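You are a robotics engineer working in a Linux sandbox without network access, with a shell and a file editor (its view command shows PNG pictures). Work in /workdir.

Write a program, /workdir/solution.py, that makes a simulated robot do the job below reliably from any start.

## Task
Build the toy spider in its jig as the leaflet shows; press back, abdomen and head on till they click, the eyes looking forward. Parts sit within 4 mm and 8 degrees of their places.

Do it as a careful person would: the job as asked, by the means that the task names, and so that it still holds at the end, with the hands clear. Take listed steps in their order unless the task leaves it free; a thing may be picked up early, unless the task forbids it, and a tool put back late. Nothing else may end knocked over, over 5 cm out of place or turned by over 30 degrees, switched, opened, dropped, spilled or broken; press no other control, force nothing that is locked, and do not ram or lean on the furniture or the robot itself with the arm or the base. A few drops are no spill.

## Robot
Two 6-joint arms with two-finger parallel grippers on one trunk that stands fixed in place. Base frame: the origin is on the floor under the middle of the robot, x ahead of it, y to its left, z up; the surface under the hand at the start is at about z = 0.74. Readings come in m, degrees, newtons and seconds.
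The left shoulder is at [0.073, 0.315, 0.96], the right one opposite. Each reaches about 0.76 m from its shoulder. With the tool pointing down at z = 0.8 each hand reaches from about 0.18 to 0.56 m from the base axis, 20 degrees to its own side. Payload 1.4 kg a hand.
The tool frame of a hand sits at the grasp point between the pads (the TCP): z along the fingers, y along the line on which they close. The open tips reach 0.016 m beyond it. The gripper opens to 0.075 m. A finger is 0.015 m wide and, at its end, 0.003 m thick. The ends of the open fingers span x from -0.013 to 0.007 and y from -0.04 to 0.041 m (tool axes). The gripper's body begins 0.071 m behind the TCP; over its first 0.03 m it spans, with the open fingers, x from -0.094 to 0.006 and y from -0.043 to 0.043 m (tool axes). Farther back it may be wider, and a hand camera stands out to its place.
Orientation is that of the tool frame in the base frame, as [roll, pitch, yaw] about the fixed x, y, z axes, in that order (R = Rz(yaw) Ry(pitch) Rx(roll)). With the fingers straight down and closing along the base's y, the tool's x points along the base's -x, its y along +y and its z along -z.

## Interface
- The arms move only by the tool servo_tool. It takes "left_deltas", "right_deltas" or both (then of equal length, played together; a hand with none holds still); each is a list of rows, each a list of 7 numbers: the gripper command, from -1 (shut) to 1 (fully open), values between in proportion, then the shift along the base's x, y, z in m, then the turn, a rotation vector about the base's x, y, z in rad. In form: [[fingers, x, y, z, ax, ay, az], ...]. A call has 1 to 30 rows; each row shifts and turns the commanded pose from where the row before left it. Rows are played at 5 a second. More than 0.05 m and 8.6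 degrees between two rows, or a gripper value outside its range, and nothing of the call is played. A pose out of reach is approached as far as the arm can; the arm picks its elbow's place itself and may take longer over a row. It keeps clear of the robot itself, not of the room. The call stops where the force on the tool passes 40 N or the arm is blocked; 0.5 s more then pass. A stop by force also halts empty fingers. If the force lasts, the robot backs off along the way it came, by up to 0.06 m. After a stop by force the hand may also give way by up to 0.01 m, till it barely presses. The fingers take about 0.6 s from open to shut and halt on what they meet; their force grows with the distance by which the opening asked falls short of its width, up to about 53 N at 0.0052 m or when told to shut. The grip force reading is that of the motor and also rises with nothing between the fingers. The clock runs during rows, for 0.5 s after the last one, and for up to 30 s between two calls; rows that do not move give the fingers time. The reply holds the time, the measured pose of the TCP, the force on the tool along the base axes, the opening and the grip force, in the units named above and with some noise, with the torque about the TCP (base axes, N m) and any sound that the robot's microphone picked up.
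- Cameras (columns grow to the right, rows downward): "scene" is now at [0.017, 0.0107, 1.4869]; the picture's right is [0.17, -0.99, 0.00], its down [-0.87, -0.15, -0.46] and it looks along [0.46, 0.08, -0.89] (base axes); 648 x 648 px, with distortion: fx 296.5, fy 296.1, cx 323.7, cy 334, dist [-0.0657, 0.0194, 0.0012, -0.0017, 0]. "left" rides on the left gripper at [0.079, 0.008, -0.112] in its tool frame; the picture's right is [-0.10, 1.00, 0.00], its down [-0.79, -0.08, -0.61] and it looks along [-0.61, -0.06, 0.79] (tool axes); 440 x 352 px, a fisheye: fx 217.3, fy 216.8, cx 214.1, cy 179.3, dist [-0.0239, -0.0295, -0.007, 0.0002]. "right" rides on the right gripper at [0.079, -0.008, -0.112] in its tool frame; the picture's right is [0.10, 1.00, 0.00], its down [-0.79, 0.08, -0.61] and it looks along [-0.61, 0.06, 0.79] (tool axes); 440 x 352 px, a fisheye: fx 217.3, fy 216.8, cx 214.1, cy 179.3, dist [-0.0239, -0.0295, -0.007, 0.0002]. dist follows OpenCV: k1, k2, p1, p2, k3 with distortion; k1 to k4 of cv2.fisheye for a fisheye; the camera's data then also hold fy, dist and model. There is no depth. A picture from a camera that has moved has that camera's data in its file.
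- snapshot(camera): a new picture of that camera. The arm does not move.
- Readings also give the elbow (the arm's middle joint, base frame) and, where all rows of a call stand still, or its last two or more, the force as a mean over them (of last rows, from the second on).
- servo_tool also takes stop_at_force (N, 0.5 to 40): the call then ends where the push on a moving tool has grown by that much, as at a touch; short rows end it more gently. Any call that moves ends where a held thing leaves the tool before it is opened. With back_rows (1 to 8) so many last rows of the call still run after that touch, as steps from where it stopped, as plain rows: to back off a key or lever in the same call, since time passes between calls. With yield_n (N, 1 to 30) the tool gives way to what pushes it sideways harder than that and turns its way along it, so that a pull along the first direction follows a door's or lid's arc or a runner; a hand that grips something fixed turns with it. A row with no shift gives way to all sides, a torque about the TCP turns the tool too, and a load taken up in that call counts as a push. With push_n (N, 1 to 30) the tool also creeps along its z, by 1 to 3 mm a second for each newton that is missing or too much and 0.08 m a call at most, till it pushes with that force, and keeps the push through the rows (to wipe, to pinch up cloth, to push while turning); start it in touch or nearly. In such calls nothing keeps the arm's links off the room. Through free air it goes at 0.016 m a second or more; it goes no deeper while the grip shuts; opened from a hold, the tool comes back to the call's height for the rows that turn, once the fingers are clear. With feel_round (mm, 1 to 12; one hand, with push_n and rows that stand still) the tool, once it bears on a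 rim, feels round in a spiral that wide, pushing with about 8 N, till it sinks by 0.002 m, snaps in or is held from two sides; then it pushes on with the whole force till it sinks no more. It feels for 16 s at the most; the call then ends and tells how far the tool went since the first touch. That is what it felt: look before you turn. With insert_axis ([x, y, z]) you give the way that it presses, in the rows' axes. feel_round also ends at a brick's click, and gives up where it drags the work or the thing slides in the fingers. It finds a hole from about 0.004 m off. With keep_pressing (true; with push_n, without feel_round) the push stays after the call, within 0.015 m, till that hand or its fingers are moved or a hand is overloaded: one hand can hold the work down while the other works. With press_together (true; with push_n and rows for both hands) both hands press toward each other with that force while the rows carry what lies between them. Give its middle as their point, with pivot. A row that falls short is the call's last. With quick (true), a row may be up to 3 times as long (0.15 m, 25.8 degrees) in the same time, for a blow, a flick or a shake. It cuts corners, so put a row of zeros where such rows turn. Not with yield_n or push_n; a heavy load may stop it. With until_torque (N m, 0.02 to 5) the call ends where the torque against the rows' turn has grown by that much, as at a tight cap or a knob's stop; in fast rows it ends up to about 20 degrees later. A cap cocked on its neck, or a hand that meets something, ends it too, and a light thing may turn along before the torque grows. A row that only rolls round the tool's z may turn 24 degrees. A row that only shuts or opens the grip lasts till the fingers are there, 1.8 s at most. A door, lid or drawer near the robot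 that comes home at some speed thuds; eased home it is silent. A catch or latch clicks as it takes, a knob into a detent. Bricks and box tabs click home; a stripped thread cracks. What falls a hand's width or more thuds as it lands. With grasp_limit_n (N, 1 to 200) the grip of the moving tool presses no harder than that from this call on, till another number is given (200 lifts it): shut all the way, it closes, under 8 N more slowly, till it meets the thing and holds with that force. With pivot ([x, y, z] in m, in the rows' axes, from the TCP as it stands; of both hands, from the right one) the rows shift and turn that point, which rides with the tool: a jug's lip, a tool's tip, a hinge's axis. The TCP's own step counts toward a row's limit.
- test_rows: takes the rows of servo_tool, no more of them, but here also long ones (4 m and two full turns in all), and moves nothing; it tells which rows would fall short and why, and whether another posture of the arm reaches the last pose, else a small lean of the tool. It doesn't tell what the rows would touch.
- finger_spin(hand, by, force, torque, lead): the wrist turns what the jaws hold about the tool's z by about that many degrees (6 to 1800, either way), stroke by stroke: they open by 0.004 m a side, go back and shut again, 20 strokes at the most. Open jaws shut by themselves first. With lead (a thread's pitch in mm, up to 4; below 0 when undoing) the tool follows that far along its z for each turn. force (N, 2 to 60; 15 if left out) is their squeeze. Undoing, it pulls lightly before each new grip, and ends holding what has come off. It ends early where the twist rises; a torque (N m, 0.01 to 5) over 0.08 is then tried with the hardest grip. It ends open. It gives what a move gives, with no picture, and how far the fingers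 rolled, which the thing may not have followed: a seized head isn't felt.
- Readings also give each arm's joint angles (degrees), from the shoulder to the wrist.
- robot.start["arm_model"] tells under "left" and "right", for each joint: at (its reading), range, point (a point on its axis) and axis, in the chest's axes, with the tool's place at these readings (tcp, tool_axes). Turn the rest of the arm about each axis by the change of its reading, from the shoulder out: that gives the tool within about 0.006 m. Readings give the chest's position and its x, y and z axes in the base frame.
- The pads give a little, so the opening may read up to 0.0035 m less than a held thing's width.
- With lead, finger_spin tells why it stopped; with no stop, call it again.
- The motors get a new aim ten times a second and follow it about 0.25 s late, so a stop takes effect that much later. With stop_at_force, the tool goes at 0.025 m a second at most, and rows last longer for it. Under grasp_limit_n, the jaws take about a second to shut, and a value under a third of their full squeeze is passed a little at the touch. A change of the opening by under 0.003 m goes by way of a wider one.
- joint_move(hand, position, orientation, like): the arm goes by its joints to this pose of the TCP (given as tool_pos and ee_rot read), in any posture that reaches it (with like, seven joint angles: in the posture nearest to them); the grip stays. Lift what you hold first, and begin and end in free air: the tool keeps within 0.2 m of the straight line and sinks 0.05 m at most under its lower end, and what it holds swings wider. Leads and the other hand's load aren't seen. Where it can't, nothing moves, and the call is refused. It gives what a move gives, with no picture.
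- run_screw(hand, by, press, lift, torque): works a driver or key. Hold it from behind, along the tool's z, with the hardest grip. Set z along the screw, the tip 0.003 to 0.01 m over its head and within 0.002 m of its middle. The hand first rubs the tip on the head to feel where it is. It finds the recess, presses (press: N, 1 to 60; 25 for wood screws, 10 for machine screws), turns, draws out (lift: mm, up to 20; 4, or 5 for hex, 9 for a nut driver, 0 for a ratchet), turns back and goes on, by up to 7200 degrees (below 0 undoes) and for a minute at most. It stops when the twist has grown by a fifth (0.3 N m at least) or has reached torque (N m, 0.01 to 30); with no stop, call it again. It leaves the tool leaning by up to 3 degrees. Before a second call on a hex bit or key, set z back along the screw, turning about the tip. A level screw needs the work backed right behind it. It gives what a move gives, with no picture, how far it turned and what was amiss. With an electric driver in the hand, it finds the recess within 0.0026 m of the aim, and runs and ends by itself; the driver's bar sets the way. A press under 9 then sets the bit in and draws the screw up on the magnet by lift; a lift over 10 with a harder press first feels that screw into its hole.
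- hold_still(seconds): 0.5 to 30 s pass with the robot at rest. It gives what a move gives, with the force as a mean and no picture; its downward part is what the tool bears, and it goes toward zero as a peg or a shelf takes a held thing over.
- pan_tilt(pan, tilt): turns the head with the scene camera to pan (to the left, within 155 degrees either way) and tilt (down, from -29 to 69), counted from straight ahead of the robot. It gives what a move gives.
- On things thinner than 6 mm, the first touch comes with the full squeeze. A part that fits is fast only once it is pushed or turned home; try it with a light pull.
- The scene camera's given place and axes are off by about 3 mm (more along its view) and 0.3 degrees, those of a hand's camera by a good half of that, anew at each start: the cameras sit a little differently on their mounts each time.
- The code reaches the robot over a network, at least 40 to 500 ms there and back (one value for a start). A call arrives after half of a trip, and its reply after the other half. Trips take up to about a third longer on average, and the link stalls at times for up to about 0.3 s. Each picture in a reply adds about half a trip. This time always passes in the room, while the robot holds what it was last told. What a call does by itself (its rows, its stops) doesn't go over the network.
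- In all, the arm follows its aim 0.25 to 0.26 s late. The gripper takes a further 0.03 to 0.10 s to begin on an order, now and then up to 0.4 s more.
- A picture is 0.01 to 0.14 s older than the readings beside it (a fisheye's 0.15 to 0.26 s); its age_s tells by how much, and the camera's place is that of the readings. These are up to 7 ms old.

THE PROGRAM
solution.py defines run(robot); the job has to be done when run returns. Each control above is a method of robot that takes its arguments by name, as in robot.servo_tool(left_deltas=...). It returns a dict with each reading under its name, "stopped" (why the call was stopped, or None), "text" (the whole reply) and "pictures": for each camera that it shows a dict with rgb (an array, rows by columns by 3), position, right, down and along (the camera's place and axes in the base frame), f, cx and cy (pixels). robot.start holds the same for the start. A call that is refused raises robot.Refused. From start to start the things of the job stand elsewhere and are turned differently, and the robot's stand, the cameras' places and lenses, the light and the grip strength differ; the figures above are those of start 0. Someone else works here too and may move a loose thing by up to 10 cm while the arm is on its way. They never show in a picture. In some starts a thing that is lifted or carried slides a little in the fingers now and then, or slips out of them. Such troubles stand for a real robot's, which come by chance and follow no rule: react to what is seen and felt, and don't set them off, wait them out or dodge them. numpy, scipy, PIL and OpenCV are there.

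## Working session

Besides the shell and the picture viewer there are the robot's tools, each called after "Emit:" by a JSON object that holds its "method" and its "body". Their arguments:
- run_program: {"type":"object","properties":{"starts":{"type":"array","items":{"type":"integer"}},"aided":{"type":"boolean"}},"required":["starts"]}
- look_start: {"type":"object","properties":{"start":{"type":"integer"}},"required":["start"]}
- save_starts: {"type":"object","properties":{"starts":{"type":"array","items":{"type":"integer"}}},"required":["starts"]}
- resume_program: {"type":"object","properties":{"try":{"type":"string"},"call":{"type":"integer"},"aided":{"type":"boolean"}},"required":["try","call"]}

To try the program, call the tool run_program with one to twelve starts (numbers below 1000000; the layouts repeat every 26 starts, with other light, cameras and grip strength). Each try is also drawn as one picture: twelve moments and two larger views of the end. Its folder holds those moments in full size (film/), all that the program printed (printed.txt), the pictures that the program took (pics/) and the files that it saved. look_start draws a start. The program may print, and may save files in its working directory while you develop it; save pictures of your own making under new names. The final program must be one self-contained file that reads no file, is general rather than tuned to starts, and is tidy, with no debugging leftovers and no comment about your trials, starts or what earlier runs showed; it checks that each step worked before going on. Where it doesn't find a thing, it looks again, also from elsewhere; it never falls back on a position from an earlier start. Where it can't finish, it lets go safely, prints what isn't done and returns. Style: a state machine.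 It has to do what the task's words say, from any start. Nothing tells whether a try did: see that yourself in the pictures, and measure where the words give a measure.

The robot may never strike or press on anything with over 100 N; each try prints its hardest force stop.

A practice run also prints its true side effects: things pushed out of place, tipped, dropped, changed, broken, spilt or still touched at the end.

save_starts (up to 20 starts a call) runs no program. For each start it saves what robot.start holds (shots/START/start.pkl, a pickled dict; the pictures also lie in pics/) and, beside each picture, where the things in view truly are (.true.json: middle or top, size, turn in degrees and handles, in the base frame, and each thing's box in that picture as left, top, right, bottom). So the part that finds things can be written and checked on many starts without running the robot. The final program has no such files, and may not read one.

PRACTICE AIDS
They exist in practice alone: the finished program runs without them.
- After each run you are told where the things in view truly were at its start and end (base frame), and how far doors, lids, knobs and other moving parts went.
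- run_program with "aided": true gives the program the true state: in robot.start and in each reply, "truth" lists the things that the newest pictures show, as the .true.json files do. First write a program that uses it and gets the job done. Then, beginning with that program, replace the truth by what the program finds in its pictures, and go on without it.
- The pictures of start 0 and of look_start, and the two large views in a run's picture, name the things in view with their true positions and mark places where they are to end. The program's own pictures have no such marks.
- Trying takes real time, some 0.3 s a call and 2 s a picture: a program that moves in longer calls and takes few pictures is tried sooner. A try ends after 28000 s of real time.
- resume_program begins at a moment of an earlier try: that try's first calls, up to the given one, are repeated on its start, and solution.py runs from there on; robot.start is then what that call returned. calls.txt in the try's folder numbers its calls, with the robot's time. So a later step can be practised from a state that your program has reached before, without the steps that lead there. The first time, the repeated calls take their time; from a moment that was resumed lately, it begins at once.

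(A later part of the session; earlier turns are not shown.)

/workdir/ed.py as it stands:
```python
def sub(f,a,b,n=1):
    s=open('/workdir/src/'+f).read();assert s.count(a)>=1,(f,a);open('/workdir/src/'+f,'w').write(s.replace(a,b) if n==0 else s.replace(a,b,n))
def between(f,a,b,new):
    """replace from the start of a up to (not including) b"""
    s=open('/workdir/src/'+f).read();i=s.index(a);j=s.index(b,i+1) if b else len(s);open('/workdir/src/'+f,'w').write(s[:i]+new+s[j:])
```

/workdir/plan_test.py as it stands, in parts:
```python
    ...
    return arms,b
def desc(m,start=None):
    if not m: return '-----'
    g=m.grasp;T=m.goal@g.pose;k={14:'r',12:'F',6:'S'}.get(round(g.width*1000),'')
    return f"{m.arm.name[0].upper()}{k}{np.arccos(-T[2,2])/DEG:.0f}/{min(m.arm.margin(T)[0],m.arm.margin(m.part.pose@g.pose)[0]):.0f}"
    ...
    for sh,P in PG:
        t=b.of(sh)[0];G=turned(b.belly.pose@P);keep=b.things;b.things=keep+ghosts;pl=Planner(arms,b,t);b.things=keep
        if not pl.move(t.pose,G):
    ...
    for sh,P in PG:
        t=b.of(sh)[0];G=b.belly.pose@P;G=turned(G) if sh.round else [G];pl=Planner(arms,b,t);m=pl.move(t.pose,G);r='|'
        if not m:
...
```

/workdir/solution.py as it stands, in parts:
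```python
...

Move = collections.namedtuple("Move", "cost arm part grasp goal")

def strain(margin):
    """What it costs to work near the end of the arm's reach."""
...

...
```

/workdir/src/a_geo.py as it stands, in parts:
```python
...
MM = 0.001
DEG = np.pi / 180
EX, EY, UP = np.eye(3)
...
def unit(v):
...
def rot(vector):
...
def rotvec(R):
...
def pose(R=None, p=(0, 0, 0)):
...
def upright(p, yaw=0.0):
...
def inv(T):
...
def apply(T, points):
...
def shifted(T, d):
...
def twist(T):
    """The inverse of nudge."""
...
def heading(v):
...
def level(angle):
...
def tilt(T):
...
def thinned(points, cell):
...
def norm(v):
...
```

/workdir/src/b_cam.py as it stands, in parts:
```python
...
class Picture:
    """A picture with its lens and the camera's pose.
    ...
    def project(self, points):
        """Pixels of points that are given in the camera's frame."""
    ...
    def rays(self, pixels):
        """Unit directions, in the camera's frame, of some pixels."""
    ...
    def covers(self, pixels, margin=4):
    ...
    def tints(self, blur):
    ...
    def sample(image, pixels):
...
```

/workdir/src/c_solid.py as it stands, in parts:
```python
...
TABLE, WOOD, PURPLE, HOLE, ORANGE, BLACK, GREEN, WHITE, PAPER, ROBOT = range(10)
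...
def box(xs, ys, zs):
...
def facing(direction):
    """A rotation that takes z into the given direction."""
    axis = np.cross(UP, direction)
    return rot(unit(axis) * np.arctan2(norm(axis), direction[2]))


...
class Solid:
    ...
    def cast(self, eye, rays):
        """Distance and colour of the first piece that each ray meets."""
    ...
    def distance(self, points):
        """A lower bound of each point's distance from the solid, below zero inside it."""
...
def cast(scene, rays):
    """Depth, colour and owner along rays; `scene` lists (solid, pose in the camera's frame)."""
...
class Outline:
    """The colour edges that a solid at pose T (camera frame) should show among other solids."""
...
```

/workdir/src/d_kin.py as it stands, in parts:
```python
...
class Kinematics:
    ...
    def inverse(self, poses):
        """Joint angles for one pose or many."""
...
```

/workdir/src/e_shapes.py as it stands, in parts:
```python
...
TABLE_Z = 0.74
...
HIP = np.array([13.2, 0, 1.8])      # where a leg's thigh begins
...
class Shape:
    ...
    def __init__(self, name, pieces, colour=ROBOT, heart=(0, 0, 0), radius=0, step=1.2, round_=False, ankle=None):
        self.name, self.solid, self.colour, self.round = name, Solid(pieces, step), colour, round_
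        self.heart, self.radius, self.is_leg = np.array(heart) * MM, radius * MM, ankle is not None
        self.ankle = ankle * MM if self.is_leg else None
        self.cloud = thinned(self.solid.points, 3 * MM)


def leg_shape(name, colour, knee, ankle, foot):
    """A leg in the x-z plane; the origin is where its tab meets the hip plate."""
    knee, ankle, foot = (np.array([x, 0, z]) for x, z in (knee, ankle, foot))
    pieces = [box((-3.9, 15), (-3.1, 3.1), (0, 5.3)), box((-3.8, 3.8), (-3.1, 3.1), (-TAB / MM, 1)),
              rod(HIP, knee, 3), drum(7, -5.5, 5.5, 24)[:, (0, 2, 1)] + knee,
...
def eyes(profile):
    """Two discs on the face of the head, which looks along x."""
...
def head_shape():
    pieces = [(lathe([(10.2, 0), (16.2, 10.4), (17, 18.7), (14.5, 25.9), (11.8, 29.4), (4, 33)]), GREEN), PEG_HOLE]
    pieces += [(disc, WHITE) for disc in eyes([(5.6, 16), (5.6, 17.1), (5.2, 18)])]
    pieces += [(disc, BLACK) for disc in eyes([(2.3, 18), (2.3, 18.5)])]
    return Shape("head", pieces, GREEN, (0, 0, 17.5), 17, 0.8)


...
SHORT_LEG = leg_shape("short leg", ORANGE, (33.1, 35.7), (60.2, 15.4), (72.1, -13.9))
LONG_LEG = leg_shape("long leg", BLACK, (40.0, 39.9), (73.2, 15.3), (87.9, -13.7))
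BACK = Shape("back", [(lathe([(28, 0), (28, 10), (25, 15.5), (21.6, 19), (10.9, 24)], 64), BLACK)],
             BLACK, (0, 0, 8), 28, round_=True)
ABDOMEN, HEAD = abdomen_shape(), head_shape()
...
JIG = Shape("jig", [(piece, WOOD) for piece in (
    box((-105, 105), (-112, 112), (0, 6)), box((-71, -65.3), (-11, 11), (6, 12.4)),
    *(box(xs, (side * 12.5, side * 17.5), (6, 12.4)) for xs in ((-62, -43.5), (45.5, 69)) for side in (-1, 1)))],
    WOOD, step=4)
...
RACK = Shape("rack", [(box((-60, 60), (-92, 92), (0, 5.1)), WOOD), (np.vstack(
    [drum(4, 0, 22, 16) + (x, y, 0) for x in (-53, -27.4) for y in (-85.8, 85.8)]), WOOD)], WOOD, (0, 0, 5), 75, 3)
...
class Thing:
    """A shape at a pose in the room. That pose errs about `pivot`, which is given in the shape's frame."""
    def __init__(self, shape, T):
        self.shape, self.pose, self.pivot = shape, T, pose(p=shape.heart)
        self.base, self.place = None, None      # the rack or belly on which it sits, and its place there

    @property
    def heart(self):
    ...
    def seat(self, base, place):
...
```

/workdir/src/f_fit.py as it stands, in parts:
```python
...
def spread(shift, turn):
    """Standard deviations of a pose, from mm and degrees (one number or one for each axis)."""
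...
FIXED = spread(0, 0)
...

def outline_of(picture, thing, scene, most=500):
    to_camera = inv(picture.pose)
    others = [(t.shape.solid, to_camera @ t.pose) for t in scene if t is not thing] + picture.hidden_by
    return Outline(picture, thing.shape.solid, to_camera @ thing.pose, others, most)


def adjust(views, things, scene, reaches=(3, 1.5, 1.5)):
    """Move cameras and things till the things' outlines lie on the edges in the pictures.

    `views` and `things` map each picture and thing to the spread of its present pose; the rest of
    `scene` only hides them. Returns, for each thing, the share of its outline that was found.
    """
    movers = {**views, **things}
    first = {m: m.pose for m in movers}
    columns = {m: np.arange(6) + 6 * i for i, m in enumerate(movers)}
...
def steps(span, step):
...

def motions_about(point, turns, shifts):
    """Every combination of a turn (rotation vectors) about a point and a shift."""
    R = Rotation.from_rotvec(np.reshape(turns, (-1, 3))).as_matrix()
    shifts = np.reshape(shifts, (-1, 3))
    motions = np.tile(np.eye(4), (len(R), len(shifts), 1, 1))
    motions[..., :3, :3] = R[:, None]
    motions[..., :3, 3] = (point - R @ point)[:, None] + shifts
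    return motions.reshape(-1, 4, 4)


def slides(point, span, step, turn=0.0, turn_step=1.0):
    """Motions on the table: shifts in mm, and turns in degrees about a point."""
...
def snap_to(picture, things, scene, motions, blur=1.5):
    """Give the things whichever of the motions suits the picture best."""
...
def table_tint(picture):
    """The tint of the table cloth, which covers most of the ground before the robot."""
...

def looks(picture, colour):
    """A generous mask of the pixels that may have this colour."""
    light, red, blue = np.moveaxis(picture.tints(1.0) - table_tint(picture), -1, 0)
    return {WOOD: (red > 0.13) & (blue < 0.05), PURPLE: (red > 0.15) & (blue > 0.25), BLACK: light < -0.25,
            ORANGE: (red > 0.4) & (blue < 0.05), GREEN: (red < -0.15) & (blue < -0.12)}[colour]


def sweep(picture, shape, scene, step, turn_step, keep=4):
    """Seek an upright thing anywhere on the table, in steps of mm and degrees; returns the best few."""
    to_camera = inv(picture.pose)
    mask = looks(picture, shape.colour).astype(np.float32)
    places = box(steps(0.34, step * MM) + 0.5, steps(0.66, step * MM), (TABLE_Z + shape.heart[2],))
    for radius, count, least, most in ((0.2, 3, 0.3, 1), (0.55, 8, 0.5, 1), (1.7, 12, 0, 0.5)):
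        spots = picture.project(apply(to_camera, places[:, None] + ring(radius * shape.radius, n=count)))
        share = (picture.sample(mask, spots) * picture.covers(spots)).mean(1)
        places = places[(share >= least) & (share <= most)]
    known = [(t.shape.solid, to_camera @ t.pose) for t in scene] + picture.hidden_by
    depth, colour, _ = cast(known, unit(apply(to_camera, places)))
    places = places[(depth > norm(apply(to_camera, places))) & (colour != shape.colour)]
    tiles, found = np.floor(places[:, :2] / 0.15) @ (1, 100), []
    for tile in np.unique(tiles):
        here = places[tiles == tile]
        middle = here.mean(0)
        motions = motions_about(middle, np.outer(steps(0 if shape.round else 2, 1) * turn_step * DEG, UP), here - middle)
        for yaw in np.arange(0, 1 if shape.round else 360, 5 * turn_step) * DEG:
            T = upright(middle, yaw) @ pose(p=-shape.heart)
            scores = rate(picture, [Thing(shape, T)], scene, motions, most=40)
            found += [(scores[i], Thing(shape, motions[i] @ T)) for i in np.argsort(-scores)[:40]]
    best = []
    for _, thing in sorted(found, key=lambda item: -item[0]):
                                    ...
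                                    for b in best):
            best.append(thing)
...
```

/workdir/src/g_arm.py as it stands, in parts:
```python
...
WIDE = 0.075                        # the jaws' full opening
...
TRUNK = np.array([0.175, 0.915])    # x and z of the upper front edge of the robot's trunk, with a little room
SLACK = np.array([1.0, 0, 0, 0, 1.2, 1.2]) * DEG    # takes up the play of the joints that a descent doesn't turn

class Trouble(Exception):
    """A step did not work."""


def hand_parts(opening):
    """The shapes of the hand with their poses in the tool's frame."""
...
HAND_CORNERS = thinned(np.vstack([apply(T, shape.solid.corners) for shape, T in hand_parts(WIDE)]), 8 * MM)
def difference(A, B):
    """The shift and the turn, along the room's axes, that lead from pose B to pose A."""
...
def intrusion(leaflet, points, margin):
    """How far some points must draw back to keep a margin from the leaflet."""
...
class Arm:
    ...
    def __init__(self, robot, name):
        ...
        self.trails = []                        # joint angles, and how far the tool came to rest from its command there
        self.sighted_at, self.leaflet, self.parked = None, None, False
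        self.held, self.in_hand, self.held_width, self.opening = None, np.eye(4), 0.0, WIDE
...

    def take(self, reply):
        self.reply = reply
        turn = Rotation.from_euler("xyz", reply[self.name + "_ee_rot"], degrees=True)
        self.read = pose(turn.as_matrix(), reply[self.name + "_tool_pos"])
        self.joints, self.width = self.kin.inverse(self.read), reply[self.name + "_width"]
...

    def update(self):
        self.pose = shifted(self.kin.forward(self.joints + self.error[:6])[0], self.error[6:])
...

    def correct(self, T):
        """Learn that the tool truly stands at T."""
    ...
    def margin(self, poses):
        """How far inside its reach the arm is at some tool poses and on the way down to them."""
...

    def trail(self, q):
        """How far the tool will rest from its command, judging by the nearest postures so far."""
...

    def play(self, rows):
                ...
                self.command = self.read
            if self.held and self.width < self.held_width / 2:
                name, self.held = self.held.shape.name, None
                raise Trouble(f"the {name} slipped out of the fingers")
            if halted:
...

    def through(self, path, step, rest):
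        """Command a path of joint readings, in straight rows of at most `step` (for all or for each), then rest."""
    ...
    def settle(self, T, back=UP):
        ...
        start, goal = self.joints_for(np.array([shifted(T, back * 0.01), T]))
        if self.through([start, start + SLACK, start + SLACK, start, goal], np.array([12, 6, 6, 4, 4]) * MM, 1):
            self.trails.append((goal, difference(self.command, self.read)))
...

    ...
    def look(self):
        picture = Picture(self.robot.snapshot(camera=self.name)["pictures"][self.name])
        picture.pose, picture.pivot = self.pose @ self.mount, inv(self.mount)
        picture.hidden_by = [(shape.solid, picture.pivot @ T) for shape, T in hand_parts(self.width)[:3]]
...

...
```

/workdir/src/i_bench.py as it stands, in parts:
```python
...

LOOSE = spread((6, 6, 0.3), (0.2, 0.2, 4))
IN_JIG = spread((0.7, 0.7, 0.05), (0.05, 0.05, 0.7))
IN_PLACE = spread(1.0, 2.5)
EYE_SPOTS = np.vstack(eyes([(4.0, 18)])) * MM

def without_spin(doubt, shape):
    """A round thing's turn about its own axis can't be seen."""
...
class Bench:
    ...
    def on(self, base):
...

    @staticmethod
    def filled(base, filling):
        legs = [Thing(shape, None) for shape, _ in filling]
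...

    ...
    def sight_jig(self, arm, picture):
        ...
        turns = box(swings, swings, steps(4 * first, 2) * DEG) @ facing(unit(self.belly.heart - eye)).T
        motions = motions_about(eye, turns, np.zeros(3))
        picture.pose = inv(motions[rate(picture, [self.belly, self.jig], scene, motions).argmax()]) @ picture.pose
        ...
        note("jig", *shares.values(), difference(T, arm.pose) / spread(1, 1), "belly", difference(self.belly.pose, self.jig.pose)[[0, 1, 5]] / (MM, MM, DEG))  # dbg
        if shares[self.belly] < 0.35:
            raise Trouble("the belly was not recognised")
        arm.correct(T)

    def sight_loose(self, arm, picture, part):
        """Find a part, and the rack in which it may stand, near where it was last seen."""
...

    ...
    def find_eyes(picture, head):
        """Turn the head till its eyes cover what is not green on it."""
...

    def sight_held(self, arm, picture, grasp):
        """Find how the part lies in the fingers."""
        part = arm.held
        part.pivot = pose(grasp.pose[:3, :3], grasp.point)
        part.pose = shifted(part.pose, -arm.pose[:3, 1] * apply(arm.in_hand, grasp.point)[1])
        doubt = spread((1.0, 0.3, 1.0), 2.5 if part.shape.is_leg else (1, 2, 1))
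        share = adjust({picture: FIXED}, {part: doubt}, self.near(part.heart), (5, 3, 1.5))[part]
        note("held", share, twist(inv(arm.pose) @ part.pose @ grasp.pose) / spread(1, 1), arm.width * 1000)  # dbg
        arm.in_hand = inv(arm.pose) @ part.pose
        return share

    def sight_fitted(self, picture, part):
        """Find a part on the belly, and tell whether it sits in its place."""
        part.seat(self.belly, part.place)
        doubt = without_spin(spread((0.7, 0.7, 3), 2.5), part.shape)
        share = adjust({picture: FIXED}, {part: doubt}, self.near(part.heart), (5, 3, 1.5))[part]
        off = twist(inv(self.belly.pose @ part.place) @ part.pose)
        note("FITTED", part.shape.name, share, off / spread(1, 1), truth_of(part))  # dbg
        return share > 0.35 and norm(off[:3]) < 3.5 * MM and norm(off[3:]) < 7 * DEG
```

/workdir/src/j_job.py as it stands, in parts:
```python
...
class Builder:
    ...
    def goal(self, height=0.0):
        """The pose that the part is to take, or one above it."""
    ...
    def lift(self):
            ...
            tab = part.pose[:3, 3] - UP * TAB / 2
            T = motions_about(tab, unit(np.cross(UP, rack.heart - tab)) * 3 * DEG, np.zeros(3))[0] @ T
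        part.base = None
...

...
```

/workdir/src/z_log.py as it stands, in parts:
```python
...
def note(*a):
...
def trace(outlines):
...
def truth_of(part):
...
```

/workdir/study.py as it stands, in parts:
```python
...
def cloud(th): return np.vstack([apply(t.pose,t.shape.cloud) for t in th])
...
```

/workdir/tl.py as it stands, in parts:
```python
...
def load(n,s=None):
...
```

```bash
cd /workdir && python3 - <<'E'
import pickle,numpy as np
L=pickle.load(open('lay.pkl','rb'))
for s in range(26): L[s]['B']=np.round((np.array(L[s]['B'])-.005)/.05)*.05+.005
pickle.dump(L,open('lay.pkl','wb'))
E
cat > t2.py <<'E'
import plan_test
src=open('plan_test.py').read()
src=src.replace("def desc(m,start=None):","""def gaps(m,T,w):
    C=np.vstack([apply(t.pose,t.shape.cloud) for t in b.things if t is not m.part]);P=apply(inv(T),C[norm(C-T[:3,3])<.2])
    d=[sh.solid.distance(apply(inv(X),P)).min(initial=1)/MM for sh,X in hand_parts(w)]
    return ''.join(f'{k}{v:.0f}' for k,v,l in(('f',min(d[:2]),5),('p',d[2],10),('c',d[3],10)) if v<l)
def desc(m,start=None):
    if not m: return '----'
    return desc0(m).split('/')[0]+'('+gaps(m,m.part.pose@m.grasp.pose,m.grasp.before)+','+gaps(m,m.goal@m.grasp.pose,m.grasp.after)+')'
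def desc0(m,start=None):""")
exec(src)
E
python3 t2.py | sed 's/(,)//g; s/  */ /g'
```

```text
 0 Lr23 Lr23 Rr56 Lr51 Rr51(,f5) RS37 Lr31 Lr22 |L15(,f3) |L30(,f2) |L5(,f3) 2
 1 Lr32 Lr41 Rr37 Rr41 Rr36 RS37 Lr41 LS41 |L48(p7,f1p5) |R45(,f1p8) |L20(,f3) 1
 2 Lr32 Rr23 Rr23 Rr23 Rr22 Rr22 Lr31 Rr51 |R15(,f3) |R30(,f2) |R5(,f3) 2
 3 Lr32 Rr27 Rr23 Rr23 Rr22 Rr31 Lr31 Rr51 |R15(,f3) |R30(,f2) |L51>L20(,f5) 2
 4 Lr12 Lr15 Rr46 Lr19 Rr46 Lr56 Lr14 Lr14 |L40(,f2) |L20(,f1) |L54(c8,)>L5(,f1) 2
 5 Lr15 Lr15 Rr41 Rr51 Rr41 RS37 Lr18 Lr27 |R35(,f3) |L35(,f1) |L0(,f3) 1
 6 Lr23 LF15 Rr27 Rr32 Rr31 RS49 Lr27 Rr51 |R48(c10,f1p5) |R35(,f1) |L20(,f1) 1
 7 Lr15 Lr15 Rr41 Rr51 Rr41 RS41 Lr18 Lr18 |L0 |L48(,f2) |L30 backL54 [ 0.3 -0.015] 3
 8 Lr32 Lr41 Rr37 Rr41 Rr36 RF20 Lr36 LS49 |R30(,f3) |R45(,f1p8) |R48(,f1p8) 1
 9 Lr23 Lr27 Rr27 Rr32 Rr27 RF10 Lr27 LS38 |L20(,f3) |L30(,f2) |R0(,f2) 2
10 Lr37 Lr41 Rr51 Rr61 Rr51(,f5) RS49 Lr41 Lr60 |L35(,f3) |L54(c6,f1) |R51(,f1p6) 1
11 Lr32 Lr41 Rr37 Rr41 Rr36 RS37 Lr36 LS37 |L30(,f3) |R45(,f1p8) |L20(,f3) 1
12 Lr15 Lr15 Rr41 Rr51 Rr41 RS41 Lr18 Lr18 |L25(,f3) |L25(,f1) |L10(,f1) 2
13 Lr15 Lr19 Lr15 Lr23 Rr46 Lr31 Lr36 Lr27 |L5(,f3) |L20(,f1) |L0(,f3) 2
14 Lr15 Lr15 Rr41 Lr41 Rr41 RS37 Lr18 Lr18 |L20(,f3) |R48(,f2) |L0(,f1) 1
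15 Lr23 Lr27 Rr27 Rr32 Rr27 RF10 Lr27 Rr56 |L40(,f2) |R48(,f2) |R10(,f4) 1
16 Lr19 Lr19 Lr23 RS37 Rr31 Lr31 Lr22 Lr22 |L15(,f3) |R40(,f2) |L10(,f1) 2
17 Lr27 Lr32 Rr41 Rr51 Rr41 RS37 Lr31 Lr46 |L25(,f3) |L40(,f2) |R54>L15(,f4) 1
18 Lr32 Lr41 Rr37 Rr41 Rr36 RS38 Lr36 LS39 |L30(,f3) |R54(c6,f1) |L25(,f3) 1
19 Lr23 Lr27 Rr27 Rr32 Rr31 RS37 Lr27 LF10 |L20(,f3) |L35(,f1) |R20>R10(,f4) 2
20 Lr15 Lr15 Rr41 Rr51 Rr41 RS38 Lr18 Lr18 |L10(,f3) |L25(,f1) |R54(p6,) 1
21 Lr41 Lr51 Rr27 Rr32 Rr31 Rr51 Lr41 LS41 |R25(,f3) |R40(,f2) |L35 headL57(c7,) [0.3 0.015] 2
22 Lr32 LF20 Rr23 Rr23 Rr22 Rr22 Lr31 LF15 |R40(c3,f2) |R30(,f2) |L48(,f1p8) 2
23 Lr27 Lr32 Rr41 Lr32 Rr41 Lr56 Lr31 Lr46 |L48(p7,f1p5) |R51(c7,f2) |R57(p9,)>L15(,f1) 2
24 Lr32 Rr37 Rr37 Rr41 Rr36 RS39 Lr36 Rr60 |L45(,f3p7) |L45(,f1p8) |R20(,f1) 1
25 Lr23 Lr27 Rr27 Rr32 Rr27 RF10 Lr27 LF10 |L20(,f3) |R54(,f1) |R48(c8,f1p8) 1
```

```bash
cd /workdir && cat > src/h_plan.py <<'E'
# ---------------------------------------------------------------- grasps and ways

class Grasp(collections.namedtuple("Grasp", "pose point width cost")):
    """The tool's pose in a part's frame, and the point of the part that lies between the pads."""

    @classmethod
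    def at(cls, point, closing, pointing, spot, width, cost):
        """The jaws close along `closing` and point along `pointing`; `spot` is the point in the tool's frame (mm)."""
        R = np.c_[np.cross(closing, pointing), closing, pointing]
        return cls(pose(R, point - R @ spot * MM), point, width, cost)

    @property
    def opening_before(self):
        return min(WIDE, self.width + (0.012 if self.width < 0.02 else 0.02))

    @property
    def opening_after(self):
        return self.width + 0.007


def leg_grasps(shape):
    """Best across the rim of the knee, which shows the leg from its side; else by the knee's faces or the shin."""
    knee, hip = shape.heart, HIP * MM
    shin, thigh = unit(shape.ankle - knee), unit(hip - knee)
    fork = unit(shin + thigh)
    rim = np.cross(fork, EY)
    for flip, lean in itertools.product((1, -1), steps(60, 5)):
        c, s, cost = np.cos(lean * DEG), np.sin(lean * DEG), abs(lean) / 3 + max(0, abs(lean) - 50) / 2
        depth = 7.8 * c - np.hypot(2.8 * s, 4.2 * c)        # any deeper, the tips would meet thigh and shin
        yield Grasp.at(knee, flip * rim, rot(rim * lean * DEG) @ fork, (-1.5, 0, 16 - depth), 0.014, cost)
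        yield Grasp.at(knee, flip * EY, rot(EY * lean * DEG) @ -UP, (-3, 0, 6), 0.012, cost + 25)
        for slant in (-15, 0, 15):
            R = rot(shin * lean * DEG) @ rot(EY * slant * DEG)
            yield Grasp.at((knee + shape.ankle) / 2 + 1.5 * MM * shin, flip * R @ EY, R @ np.cross(EY, shin),
                           (-3.5, 0, 10), 0.006, cost + abs(slant) / 3 + 33)
    for flip, face, limb, slant in itertools.product((1, -1), (EY, -EY), (shin, thigh), steps(40, 10)):     # as it lies
        closing = flip * np.cross(EY, limb)
        yield Grasp.at(knee + 0.019 * limb, closing, rot(closing * slant * DEG) @ face,
                       (-1.5, 0, 13.3 + abs(slant) / 20), 0.006, abs(slant) / 3 + 80)


def round_grasps(shape):
    """Across the widest part, by the very tips where the hand lies flat to reach far; the head best by its ears."""
    kinds = [(lean, (-3.5, 0, 6), 0) for lean in steps(45, 5) if shape is not BACK]
    kinds += [(lean, (-1.5, 0, 12), 5) for lean in steps(45, 5)]
    kinds += [(side * lean, (-1.5, 0, z), extra) for side in (1, -1)
              for lean, z, extra in ((48, 12, 5), (51, 12, 5), (54, 12, 5), (57, 12, 5), (55, 15, 20), (59, 15, 20))]
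    for yaw, (lean, spot, extra) in itertools.product(np.arange(0, 360, 10), kinds):
        closing = level(yaw * DEG)
        cost = abs(lean) / 3 + extra + (shape is HEAD) * 20 * (1 + closing[1])
        yield Grasp.at(shape.heart, closing, rot(closing * lean * DEG) @ -UP, spot, 2 * shape.radius, cost)


GRASPS = {shape: list((leg_grasps if shape.is_leg else round_grasps)(shape))
          for shape in (SHORT_LEG, LONG_LEG, BACK, ABDOMEN, HEAD)}


def grasps_for(shape, T):
    """The grasps for a part at pose T. A round one that has tumbled is taken along the axis that rights it."""
    if shape.is_leg:
        return GRASPS[shape]
    tip = motions_about(shape.heart, rotvec(facing(T[2, :3])))[0]
    grasps = [grasp._replace(pose=tip @ grasp.pose) for grasp in GRASPS[shape]]
    return [grasp for grasp in grasps if abs(grasp.pose[2, 1]) < (0.1 if shape is BACK else 0.3)]


def way_out(T):
    """The steepest direction in which open jaws can leave what lies between them."""
    return unit(UP - T[:3, 1] * T[2, 1])


def turned(T, shape, step=10):
    """A part's pose, turned to all sides."""
    return motions_about(apply(T, shape.heart), np.outer(np.arange(0, 360, step) * DEG, UP)) @ T


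def laid(shape, up, spot):
    """The poses, to all sides, of a part on the table with this direction of its own pointing up."""
    R = facing(up).T
    x, y, _ = spot - R @ shape.heart
    return turned(pose(R, (x, y, TABLE_Z - (shape.solid.corners @ up).min())), shape, 30)


Move = collections.namedtuple("Move", "cost arm part grasp goal")


class Planner:
    """Finds the arm and the grasp that take one part somewhere."""

    def __init__(self, arms, bench, part, to_come=()):
        self.arms, self.bench, self.part, self.known = arms, bench, part, {}
        self.cloud = np.vstack([apply(t.pose, t.shape.cloud) for t in (*bench.things, *to_come) if t is not part])

    def room(self, T, opening):
        """How much more room the hand has at a pose than it needs."""
        if intrusion(self.bench.leaflet, apply(T, HAND_CORNERS), 8 * MM) > 0:
            return -1.0
        points, spare = apply(inv(T), self.cloud[norm(self.cloud - T[:3, 3]) < 0.2]), ROOMY
        for (shape, P), need in zip(hand_parts(opening), (0.5 * MM, 0.5 * MM, 4.5 * MM, 3 * MM)):
            corners = apply(P, shape.solid.corners)
            if apply(T, corners)[:, 2].min() - TABLE_Z < need or spare < 0:
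                return -1.0
            near = points[(np.maximum(corners.min(0) - points, points - corners.max(0)) < need + spare).all(1)]
            spare = min(spare, shape.solid.distance(apply(inv(P), near)).min(initial=1) - need)
        return spare

    def cramp(self, T, opening):
        """What it costs that the hand has little room at a pose or on its way out of it."""
        key = (*T[:3].round(3).flat, opening)
        if key not in self.known:
            out, spare = way_out(T) * 0.012, ROOMY
            for shift in (0 * UP, out, 2 * out, 2 * out + 0.025 * UP):
                if spare >= 0:
                    spare = min(spare, self.room(shifted(T, shift), opening))
            self.known[key] = 50 * (1 - spare / ROOMY) ** 2 if spare >= 0 else np.inf
        return self.known[key]

    def move(self, start, goals, grasps=None, most=np.inf):
        """The cheapest move of the part from one pose to any of some others, or None."""
        grasps, goals = grasps or grasps_for(self.part.shape, start), np.reshape(goals, (-1, 4, 4))
        poses, options = np.array([grasp.pose for grasp in grasps]), []
        for arm in self.arms:
            first = arm.strain(start @ poses) + [grasp.cost for grasp in grasps]
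            for tried in self.part.failed:
                first += 60 * (np.trace(inv(tried) @ poses, axis1=1, axis2=2) > 3.85)
            usable = np.flatnonzero(first < most)
            costs = first[usable] + arm.strain(goals[:, None] @ poses[usable]).reshape(len(goals), len(usable))
            options += [Move(costs[i, j], arm, self.part, grasps[usable[j]], goals[i])
                        for i, j in np.argwhere(costs < most)]
        best = None
        for move in sorted(options, key=lambda option: option.cost):
            cost, grasp = move.cost, move.grasp
            for T, opening in ((start, grasp.opening_before), (move.goal, grasp.opening_after)):
                if cost < most:
                    cost += self.cramp(T @ grasp.pose, opening)
            if cost < most:
                best, most = move._replace(cost=cost), cost
        return best

    def free_spots(self):
        """A few places with room round them on the table before the jig, the handiest first."""
        x, y, _ = self.bench.belly.heart
        spots = box(np.arange(0.3, x, 0.02), y + steps(0.24, 0.02), (TABLE_Z,))
        room = cKDTree(self.cloud[:, :2]).query(spots[:, :2])[0] - 0.02 * self.part.shape.is_leg
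        stretch = np.min([np.abs(norm((spots - arm.kin.base)[:, :2]) - 0.37) for arm in self.arms], 0)
        chosen = []
        for i in np.argsort(stretch + 0.2 * np.abs(spots[:, 1]) - 2 * np.minimum(room, 0.09)):
            if room[i] > 0.05 and all(norm(spots[i] - other) > 0.07 for other in chosen):
                chosen.append(spots[i])
        return chosen[:4]

    def detour(self, goals, most=np.inf):
        """The first move of a way to the goals that leads over the table, or None.

        A part that can't be laid right side up at once is tipped as far that way as the hand can.
        """
        shape, now = self.part.shape, self.part.pose
        ways = []
        for spot, up in itertools.product(self.free_spots(), shape.rests):
            stops = [T for T in laid(shape, up, spot) if self.move(T, goals, most=most)]
            move = self.move(now, stops)
            if move:
                return move
            ways += [(spot, up)] * bool(stops)
        for short, (spot, up) in itertools.product(np.array([20, 50, 70, 80]) * DEG, ways):
            if up @ now[2, :3] < np.cos(short + 20 * DEG):
                tipped = laid(shape, rot(shape.tipping_axis(up, now[2, :3]) * short) @ up, spot)
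                stops = (T for T in laid(shape, now[2, :3], spot) if self.move(T, tipped))
                move = self.move(now, tipped) or self.move(now, list(stops))
                if move:
                    return move
        return None

    def aside(self, grasp):
        """A move that lays the part, held by this grasp, on the table, or None."""
        shape, now = self.part.shape, self.part.pose
        moves = (self.move(now, laid(shape, up, spot), [grasp])
                 for up in (*shape.rests, now[2, :3]) for spot in self.free_spots())
        return next(filter(None, moves), None)


E
python3 - <<'E'
from ed import *
sub('h_plan.py','''Move = collections''','''ROOMY = 4 * MM
Move = collections''')
sub('f_fit.py','def motions_about(point, turns, shifts):','def motions_about(point, turns, shifts=(0, 0, 0)):')
sub('i_bench.py','motions_about(eye, turns, np.zeros(3))','motions_about(eye, turns)')
sub('j_job.py','3 * DEG, np.zeros(3))','3 * DEG)')
sub('j_job.py','grasp.before','grasp.opening_before',0);sub('j_job.py','grasp.after','grasp.opening_after',0)
sub('c_solid.py','''    axis = np.cross(UP, direction)
    return rot(unit(axis) *''','''    axis = np.cross(UP, direction) + 1e-9 * EX
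    return rot(unit(axis) *''')
sub('g_arm.py','''    def trail(self, q):''','''    def strain(self, poses):
        """What it costs to work at some tool poses, near the end of the reach or with the wrist rolled far."""
        roll = np.abs(self.kin.inverse(poses)[..., 5]).ravel()
        return 2 * roll + np.interp(self.margin(poses), (0, 4, 14), (60, 7, 0), left=np.inf)

    def trail(self, q):''')
sub('e_shapes.py','''        self.cloud = thinned(self.solid.points, 3 * MM)
''','''        self.cloud = thinned(self.solid.points, 3 * MM)
        self.rests = (EY, -EY) if self.is_leg else (UP,)        # what points up when it is laid down

    def tipping_axis(self, rest, up):
        """The axis that turns one upward direction toward another; a leg turns over with its knee on top."""
        return unit(np.cross(rest, UP if self.is_leg else up) + 1e-6 * EX)
''')
sub('e_shapes.py','''and its place there
''','''and its place there
        self.failed = []                        # the grasps that did not work on it
''')
sub('e_shapes.py','[(28, 0), (28, 10), (25, 15.5), (21.6, 19), (10.9, 24)]','[(27.3, 0.3), (27.3, 10), (24.4, 15.4), (21, 18.8), (10.6, 23.7)]')
sub('e_shapes.py','[(10.2, 0), (16.2, 10.4), (17, 18.7), (14.5, 25.9), (11.8, 29.4), (4, 33)]','[(10.4, 0), (16.4, 10.3), (17.2, 18.7), (14.7, 26), (12, 29.5), (4, 33.2)]')
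sub('e_shapes.py','[(5.6, 16), (5.6, 17.1), (5.2, 18)]','[(5.7, 16.2), (5.7, 17.3), (5.3, 18.2)]')
sub('e_shapes.py','[(2.3, 18), (2.3, 18.5)]','[(2.3, 18.2), (2.3, 18.7)]')
s=open('plan_test.py').read()
s=s.replace('turned(b.belly.pose@P)','turned(b.belly.pose@P,sh)').replace('G=turned(G) if','G=turned(G,sh) if')
open('plan_test.py','w').write(s)
s=open('t2.py').read().replace('grasp.before','grasp.opening_before').replace('grasp.after','grasp.opening_after').replace("+')'\n","+')'+(f'{m.cost:.0f}' if not m.part.shape.is_leg else '')\n")
open('t2.py','w').write(s)
E
python3 t2.py | sed 's/(,)/ /g; s/  */ /g'
```

```text
 0 Lr23 Lr23 Rr56 Lr51 Rr51(,f5) RS37 Lr31 Lr22 |L20(,f4)14 |L30(,f5)16 |L10(,f4)5 3
 1 Lr32 Lr41 Rr37 Rr41 Rr36 RF20 Lr41 LS41 |L48(p7,f1p5)81 |R45(,f4)23 |L20 12 2
 2 Lr32 Rr23 Rr23 Rr23 Rr22 Rr22 Lr31 Rr51 |R20 13 |R30(,f4)12 |R5(,f4)8 4
 3 Lr32 Rr27 Rr23 Rr23 Rr22 Rr31 Lr31 Rr51 |R20 13 |R30(,f4)12 |L45(f4,)32>L20 12 4
 4 Lr12 Lr15 Rr46 Lr19 Rr46 Lr56 Lr14 Lr14 |L40(,f3)25 |L30(,f4)12 |R45 44>L0(,f3)6 5
 5 Lr15 Lr15 Rr41 Rr51 Rr41 RS37 Lr18 Lr27 |R40(,f3)23 |L35(,f3)17 |L5(,f4)7 3
 6 Lr23 LF15 Rr27 Rr32 Rr31 RS49 Lr27 Rr51 |R45(,f3p8)33 |R35(,f3)16 |L30(c8,f4)15 2
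 7 Lr15 Lr15 Rr41 Rr51 Rr41 RS41 Lr18 Lr18 |L0 8 |L40(c10,f4)26 |L30 11 backL54 30 [ 0.3 -0.015] 4
 8 Lr32 Lr41 Rr37 Rr41 Rr36 RF20 Lr36 LS49 |L35(,f4)21 |R45(,f4)23 |R45(,f2p9)68 4
 9 Lr23 Lr27 Rr27 Rr32 Rr27 RF10 Lr27 Lr46 |L20(,f4)15 |L30(,f4)15 |R0(,f5)50 4
10 Lr37 Lr41 Rr51 Rr61 Rr51(,f5) RS49 Lr41 Lr60 |L35(,f3)25 |L54(c6,f1)86 |R40(,f2)67 4
11 Lr32 Lr41 Rr37 Rr41 Rr36 RF20 Lr36 LF20 |L30(,f4)21 |R45(,f4)23 |L20(,f4)10 5
12 Lr15 Lr15 Rr41 Rr51 Rr41 RS41 Lr18 Lr18 |L25 15 |L30(,f4)12 |L10(,f3)23 3
13 Lr15 Lr19 Lr15 Lr23 Rr46 Lr31 Lr36 Lr27 |L0 8 |L30(,f4)12 |L5(,f4)7 4
14 Lr15 Lr15 Rr41 Lr41 Rr41 RS37 Lr18 Lr18 |L20 13 |L30(,f4)22 |L5(,f4)8 3
15 Lr23 Lr27 Rr27 Rr32 Rr27 RF10 Lr27 Rr56 |L40(,f3)24 |R45(,f4)26 |R15(,f5)9 2
16 Lr19 Lr19 Lr23 RS37 Rr31 Lr31 Lr22 Lr22 |L15(,f4)11 |R40(,f4)19 |L20(,f3)39 3
17 Lr27 Lr32 Rr41 Rr51 Rr41 RS37 Lr31 Lr46 |L30(,f4)17 |L40(,f4)19 |R45 58>L15(,f5)8 3
18 Lr32 Lr41 Rr37 Rr41 Rr36 RS38 Lr36 LS39 |L30(,f4)21 |R54(,f1)68 |L30 13 2
19 Lr23 Lr27 Rr27 Rr32 Rr31 RS37 Lr27 LF10 |L25 15 |L30(,f4)15 |R55(,f1)101 3
20 Lr15 Lr15 Rr41 Rr51 Rr41 RS38 Lr18 Lr18 |L10 10 |L30(,f4)12 |R51(p10,)26 2
21 Lr41 Lr51 Rr27 Rr32 Rr31 Rr51 Lr41 LS41 |R30(,f4)18 |R40(,f4)19 |L35 17 headL57(c7,)53 [0.3 0.015] 2
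22 Lr32 LF20 Rr23 Rr23 Rr22 Rr22 Lr31 LF15 |L45(f2c9,f3p7)59 |R30(,f4)13 |R0(,f2)53 3
23 Lr27 Lr32 Rr41 Lr32 Rr41 Lr56 Lr31 Lr46 |L45(,f3p7)36 |R45(,f4)31 |R57(p10,)54>L15(,f3)16 2
24 Lr32 Rr37 Rr37 Rr41 Rr36 RS39 Lr36 Rr60 |L45(,f3p7)28 |R45(,f4)23 |R25(,f4)12 3
25 Lr23 Lr27 Rr27 Rr32 Rr27 RF10 Lr27 Lr46 |L25 15 |R48(,f3)34 |R40(,f2)54 2
```

```bash
cd /workdir && python3 - <<'E'
from ed import *
# ---------- f_fit: strict masks, search in any posture
between('f_fit.py','def looks(','def sweep(','''def looks(picture, colour, strictness=1.0):
    """A mask of the pixels that may have this colour."""
    light, red, blue = np.moveaxis(picture.tints(1.0) - table_tint(picture), -1, 0) / strictness
    masks = {WOOD: (red > 0.13) & (blue < 0.05), PURPLE: (red > 0.15) & (blue > 0.25),
             BLACK: (light < -0.25) & (np.abs(red * strictness - 0.15) < 0.3),
             ORANGE: (red > 0.4) & (blue < 0.05), GREEN: (red < -0.15) & (blue < -0.12)}
    return masks[colour].astype(np.float32)


def solids_in(picture, scene):
    return [(t.shape.solid, inv(picture.pose) @ t.pose) for t in scene] + picture.hidden_by


def best_apart(scores, items, alike, keep):
    """The few best items of which no two are alike."""
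    chosen, order = [], np.argsort(-np.asarray(scores))
    while len(order) and len(chosen) < keep:
        chosen.append(items[order[0]])
        order = order[~alike(items[order], chosen[-1])]
    return chosen


''')
between('f_fit.py','def outline_of','def adjust','''def outline_of(picture, thing, scene, most=500):
    others = solids_in(picture, [t for t in scene if t is not thing])
    return Outline(picture, thing.shape.solid, inv(picture.pose) @ thing.pose, others, most)


''')
sub('f_fit.py','''    mask = looks(picture, shape.colour).astype(np.float32)
''','''    mask = looks(picture, shape.colour)
''')
sub('f_fit.py','''    known = [(t.shape.solid, to_camera @ t.pose) for t in scene] + picture.hidden_by
    depth, colour, _ = cast(known, unit''','''    depth, colour, _ = cast(solids_in(picture, scene), unit''')
s=open('src/f_fit.py').read()
s+='''def directions(count):
    """Unit vectors spread evenly to all sides."""
    z, turn = 1 - (2 * np.arange(count) + 1) / count, np.arange(count) * np.pi * (3 - 5 ** 0.5)
    return np.c_[np.sqrt(1 - z * z) * np.cos(turn), np.sqrt(1 - z * z) * np.sin(turn), z]


class Hunt:
    """Seeks a part that may lie any way up, by its colour in pictures from several places."""

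    def __init__(self, pictures, shape, scene):
        self.pictures, self.shape, self.masks = pictures, shape, []
        for picture in pictures:
            mask = looks(picture, shape.colour, 1.6)
            rows, cols = np.nonzero(mask)
            if len(rows):
                known = cast(solids_in(picture, scene), picture.rays(np.c_[cols, rows]))[1]
                mask[rows, cols] = ~np.isin(known, (shape.colour, HOLE, ROBOT)) & picture.covers(np.c_[cols, rows], 12)
            self.masks.append(cv2.GaussianBlur(mask, (0, 0), 2.0 if shape.is_leg else 1.2))
        if shape.is_leg:
            self.points, self.signs = thinned(shape.cloud, 6 * MM) - shape.heart, 1
        else:
            ways = directions(250)
            depth, colour = np.hstack([shape.solid.cast(shape.heart + 0.1 * way, -way[None]) for way in ways])
            self.points, self.signs = (0.1 - depth[:, None]) * ways, np.where(colour == shape.colour, 1, -1)

    def colour_at(self, points):
        """From -1 to 1, in each picture, whether some points of the room show the part's colour."""
        return np.array([2 * picture.sample(mask, picture.project(apply(inv(picture.pose), points))) - 1
                         for picture, mask in zip(self.pictures, self.masks)])

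    def suits(self, turns, hearts):
        """How well the part's colours suit the pictures at many poses."""
        points = self.points @ turns.transpose(0, 2, 1)
        total = 0
        for picture, seen in zip(self.pictures, self.colour_at(points + hearts[:, None])):
            shown = 1 if self.shape.is_leg else 4 * np.maximum(unit(points) @ unit(picture.pose[:3, 3] - hearts[0]), 0)
            total += (seen * shown * self.signs).mean(1) / len(self.pictures)
        return total

    def hearts(self, around):
        """The likeliest places of the part's heart."""
        places = box(around[0] + steps(0.2, 3 * MM), around[1] + steps(0.2, 3 * MM),
                     TABLE_Z + np.arange(0.8 * min(self.shape.radius, self.shape.heart[2]), 0.07, 3 * MM))
        ways, radius = directions(14), self.shape.radius
        places = places[np.max([self.colour_at(places + 0.2 * radius * way) for way in ways[::3]], 0).min(0) > 0]
        ball_ = radius * np.vstack([0.5 * ways, 0.9 * directions(40)])
        scores = self.colour_at(places[:, None] + ball_).mean(2).min(0)
        good = scores > max(-0.2, scores.max(initial=0) - 0.6)
        return best_apart(scores[good], places[good], lambda a, b: norm(a - b) < 1.2 * radius, 8 if self.shape.is_leg else 2)

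    def poses(self, around):
        """The likeliest poses of the part, each with its score."""
        spins = [rot(UP * spin * DEG) for spin in range(0, 1 if self.shape.round else 360, 12)]
        turns = np.array([facing(way) @ spins for way in directions(250)]).reshape(-1, 3, 3)
        found = []
        for heart in self.hearts(around):
            scores = self.suits(turns, heart[None])
            for R in best_apart(scores, turns, lambda a, b: (a * b).sum((1, 2)) > 2.5, 3 if self.shape.is_leg else 12):
                found.append(self.climb(R, heart))
        return sorted(found, key=lambda item: -item[0])[:12]

    def climb(self, R, heart):
        """Improve a pose by ever smaller steps."""
        ways = np.vstack([np.zeros(6), np.eye(6), -np.eye(6)])
        for size in np.repeat((1, 0.5, 0.25), 6):
            tried = ways * spread(2 * size, 6 * size)
            turns, hearts = Rotation.from_rotvec(tried[:, 3:]).as_matrix() @ R, heart + tried[:, :3]
            scores = self.suits(turns, hearts)
            R, heart = turns[scores.argmax()], hearts[scores.argmax()]
        return scores.max(), pose(R, heart - R @ self.shape.heart)


'''
open('src/f_fit.py','w').write(s)

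# ---------- bench
sub('i_bench.py','LOOSE = spread((6, 6, 0.3), (0.2, 0.2, 4))','STANDING = spread((6, 6, 0.3), (0.2, 0.2, 4))\nLYING = spread((6, 6, 0.3), 4)')
sub('i_bench.py','EYE_SPOTS = np.vstack(eyes([(4.0, 18)])) * MM','EYE_SPOTS = np.vstack(eyes([(4.0, 18.2)])) * MM')
sub('i_bench.py','''        if shares[self.belly] < 0.35:
            raise Trouble("the belly was not recognised")''','''        if 2 * shares[self.jig] + shares[self.belly] < 1.5:
            raise Trouble("the jig was not recognised")''')
between('i_bench.py','    def sight_loose','    @staticmethod\n    def find_eyes','''    def sight(self, arm, picture, thing):
        """Find a thing near where it was last seen, and correct the arm's pose by it. Tells whether it is there."""
        scene, legs, before = self.near(thing.heart), self.on(thing), thing.pose
        rack, standing = thing.shape is RACK, tilt(before) < 0.1 * DEG
        if thing.base:
            share = adjust({picture: spread(0.5, 0.2)}, {thing.base: FIXED, thing: IN_PLACE}, scene, (4, 2, 1.5))[thing]
        else:
            snap_to(picture, [thing] + legs, scene, slides(thing.heart, 16, 1.6, 6 * (rack or thing.shape.is_leg), 2))
            if standing and thing.shape is HEAD:
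                self.find_eyes(picture, thing)
            thing.pivot = pose(thing.pose[:3, :3].T, thing.shape.heart)
            doubt = without_spin(STANDING, thing.shape) if standing else LYING
            share = adjust({picture: spread(2.5, 1) if rack else spread(1, 0.3)}, {thing: doubt}, scene, (5, 3, 1.5))[thing]
            if standing:
                thing.pose = upright((*thing.pose[:2, 3], before[2, 3]), heading(thing.pose[:, 0]))
        T, there = picture.pose @ inv(arm.mount), share > (0.6 if rack else 0.45)
        note("loose", share, thing.shape.name, difference(T, arm.pose) / spread(1, 1), "part", difference(thing.pose, before) / spread(1, 1), truth_of(thing))  # dbg
        if there:
            arm.correct(T)
        else:
            thing.pose = before
        for leg in legs:
            leg.seat(thing, leg.place)
        return there

    def hunt(self, pictures, part, around):
        """Find a part that may lie any way up in some close pictures, and tell whether it was found."""
        scene = [t for t in self.near(around, 0.35) if t is not part]
        for picture in pictures:
            adjust({picture: spread(3, 1)}, {t: FIXED for t in scene if t.shape in (JIG, RACK)}, scene, (6, 3, 1.5))
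        cameras, found = [picture.pose for picture in pictures], []
        for score, T in Hunt(pictures, part.shape, scene).poses(around):
            guess = Thing(part.shape, T)
            doubt = without_spin(spread(4, 10), part.shape)
            share = adjust({p: spread(0.5, 0.2) for p in pictures}, {guess: doubt}, scene, (4, 2.5, 1.5, 1))[guess]
            found.append((share + score, share, guess))
            for picture, camera in zip(pictures, cameras):
                picture.pose = camera
        note("hunt", [(round(float(a), 2), round(float(b), 2), round(tilt(g.pose) / DEG)) for a, b, g in sorted(found, key=lambda item: -item[0])[:5]])  # dbg
        _, share, guess = max(found, key=lambda item: item[0], default=(0, 0, None))
        if share < 0.5:
            return False
        T = guess.pose
        if not part.shape.is_leg and tilt(T) < (8 if part.shape is BACK else 25) * DEG:
            T = upright(guess.heart - part.shape.heart, heading(T[:, 0]))
        part.pose = self.grounded(part.shape, T, scene)
        note("FOUND", tilt(part.pose) / DEG, (part.pose[2, 3] - T[2, 3]) / MM, truth_of(part))  # dbg
        return True

    @staticmethod
    def grounded(shape, T, scene):
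        """A pose shifted up or down a little till the part rests on the table, the jig or a rack, if it nearly does."""
        def sunk(points):
            wood = [t.shape.solid.distance(apply(inv(t.pose), points)).min() for t in scene if t.shape.colour == WOOD]
            return points[:, 2].min() < TABLE_Z or min(wood, default=0) < -0.5 * MM

        free = [z for z in steps(6 * MM, 0.5 * MM) if not sunk(apply(T, shape.cloud) + UP * z)]
        return shifted(T, UP * free[0]) if free and free[0] > -5.9 * MM else T

''')
between('i_bench.py','    def sight_held',None,'''    def sight_held(self, arm, picture, grasp):
        """Find how the part lies in the fingers, where it may have slid, and tell whether it is seen there."""
        part, scene = arm.held, self.near(arm.held.heart)
        part.pivot = pose(grasp.pose[:3, :3], grasp.point)
        before = shifted(part.pose, -arm.pose[:3, 1] * apply(arm.in_hand, grasp.point)[1])
        doubt = spread((1.0, 0.3, 1.0), 2.5 if part.shape.is_leg else (1, 2, 1))
        along, found = steps(14, 2) * MM, []
        slid = motions_about(apply(before, grasp.point), np.outer(steps(21, 3) * DEG, arm.pose[:3, 1]),
                             box(along, (0,), along) @ arm.pose[:3, :3].T)
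        for motions in (np.eye(4)[None], slid):
            if max(found, default=(0,))[0] < 0.7:
                part.pose = before
                snap_to(picture, [part], scene, motions)
                share = adjust({picture: FIXED}, {part: doubt}, scene, (5, 3, 1.5))[part]
                found.append((share - 0.12 * len(found), len(found), part.pose))
        share, slide, T = max(found)
        note("held", share, twist(inv(arm.pose) @ T @ grasp.pose) / spread(1, 1), arm.width * 1000)  # dbg
        if slide: note("SLID", found[0][0], share)  # dbg
        part.pose = T if share > 0.3 else before
        arm.in_hand = inv(arm.pose) @ part.pose
        return share > 0.3

    def sight_fitted(self, picture, part):
        """Tell whether a part sits in its place on the belly; along the line of sight that shows less well."""
        guess = Thing(part.shape, None)
        guess.seat(self.belly, part.place)
        home, scene = guess.pose, [t for t in self.near(guess.heart) if t is not part]
        share = adjust({picture: FIXED}, {guess: without_spin(spread((0.7, 0.7, 3), 2.5), part.shape)}, scene, (5, 3, 1.5))[guess]
        off, sight = difference(guess.pose, home), unit((home - picture.pose)[:3, 3])
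        note("FITTED", part.shape.name, share, off / spread(1, 1), truth_of(guess))  # dbg
        return share > 0.35 and norm(off[:3] - 0.55 * sight * (off[:3] @ sight)) < 3 * MM and norm(off[3:]) < 7 * DEG


''')
# ---------- arm
sub('g_arm.py','''SLACK = np.array([1.0, 0, 0, 0, 1.2, 1.2]) * DEG    # takes up the play of the joints that a descent doesn't turn''',
'''SLACK = np.array([1.0, 1.0, 1.5, 0.7, 1.3, 1.3]) * DEG      # more than each joint's friction and play take up''')
sub('g_arm.py','''        if self.through([start, start + SLACK, start + SLACK, start, goal], np.array([12, 6, 6, 4, 4]) * MM, 1):''',
'''        run_up = start + SLACK * np.r_[1, np.sign(start - goal)[1:4], 1, 1]
        if self.through([start, run_up, run_up, start, goal], np.array([12, 10, 10, 6, 4]) * MM, 1):''')
sub('g_arm.py','''    """A step did not work."""
''','''    """A step did not work; `lost` is a thing that has to be found anew."""

    def __init__(self, text, lost=None):
        super().__init__(text)
        self.lost = lost
''')
sub('g_arm.py','''                name, self.held = self.held.shape.name, None
                raise Trouble(f"the {name} slipped out of the fingers")''','''                part, self.held = self.held, None
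                raise Trouble(f"the {part.shape.name} slipped out of the fingers", part)''')
sub('g_arm.py','''            if self.held and self.width < self.held_width / 2:''','''            if self.held and (self.width < 0.6 * self.held_width or "left the tool" in self.reply["text"]):''')
sub('g_arm.py','''        self.reply = reply
''','''        self.reply = reply
        self.listen(reply)
''')
sub('g_arm.py','''    def update(self):''','''    def listen(self, reply):
        sounds = [line for line in reply.get("text", "").splitlines() if "heard" in line]
        self.clicked |= any("snap" in line or "click" in line for line in sounds)

    def update(self):''')
sub('g_arm.py','''self.sighted_at, self.leaflet, self.parked = None, None, False''','''self.sighted_at, self.leaflet, self.parked, self.clicked = None, None, False, False''')
sub('g_arm.py','''        picture = Picture(self.robot.snapshot(camera=self.name)["pictures"][self.name])
''','''        reply = self.robot.snapshot(camera=self.name)
        self.listen(reply)
        picture = Picture(reply["pictures"][self.name])
''')
between('h_plan.py','    def aside',None,'''    def aside(self, grasp):
        """A pose on the table in which the part, held by this grasp, can be laid down, or None."""
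        shape = self.part.shape
        for up, spot in itertools.product((*shape.rests, self.part.pose[2, :3]), self.free_spots()):
            moves = list(filter(None, (self.move(T, T, [grasp]) for T in laid(shape, up, spot))))
            if moves:
                return min(moves, key=lambda move: move.cost).goal
        return None


''')
E
grep -n "heard" runs/014_start2/notes.txt | head -3; grep -h TEXT runs/01[124]*/notes.txt | cut -d' ' -f4- | cut -c1-70 | sort | uniq -c | sort -rn | head
```

```text
340:c210 p67 TEXT None heard: snap
381:c233 p74 TEXT None heard: snap
425:c255 p82 TEXT None heard: snap
     49 None heard: snap
      1 stopped in row 9 (left hand): the held thing left the tool; the comman
      1 None right hand out of reach, approached as far as the arm can: row 20
      1 None right hand out of reach, approached as far as the arm can: row 1 
```

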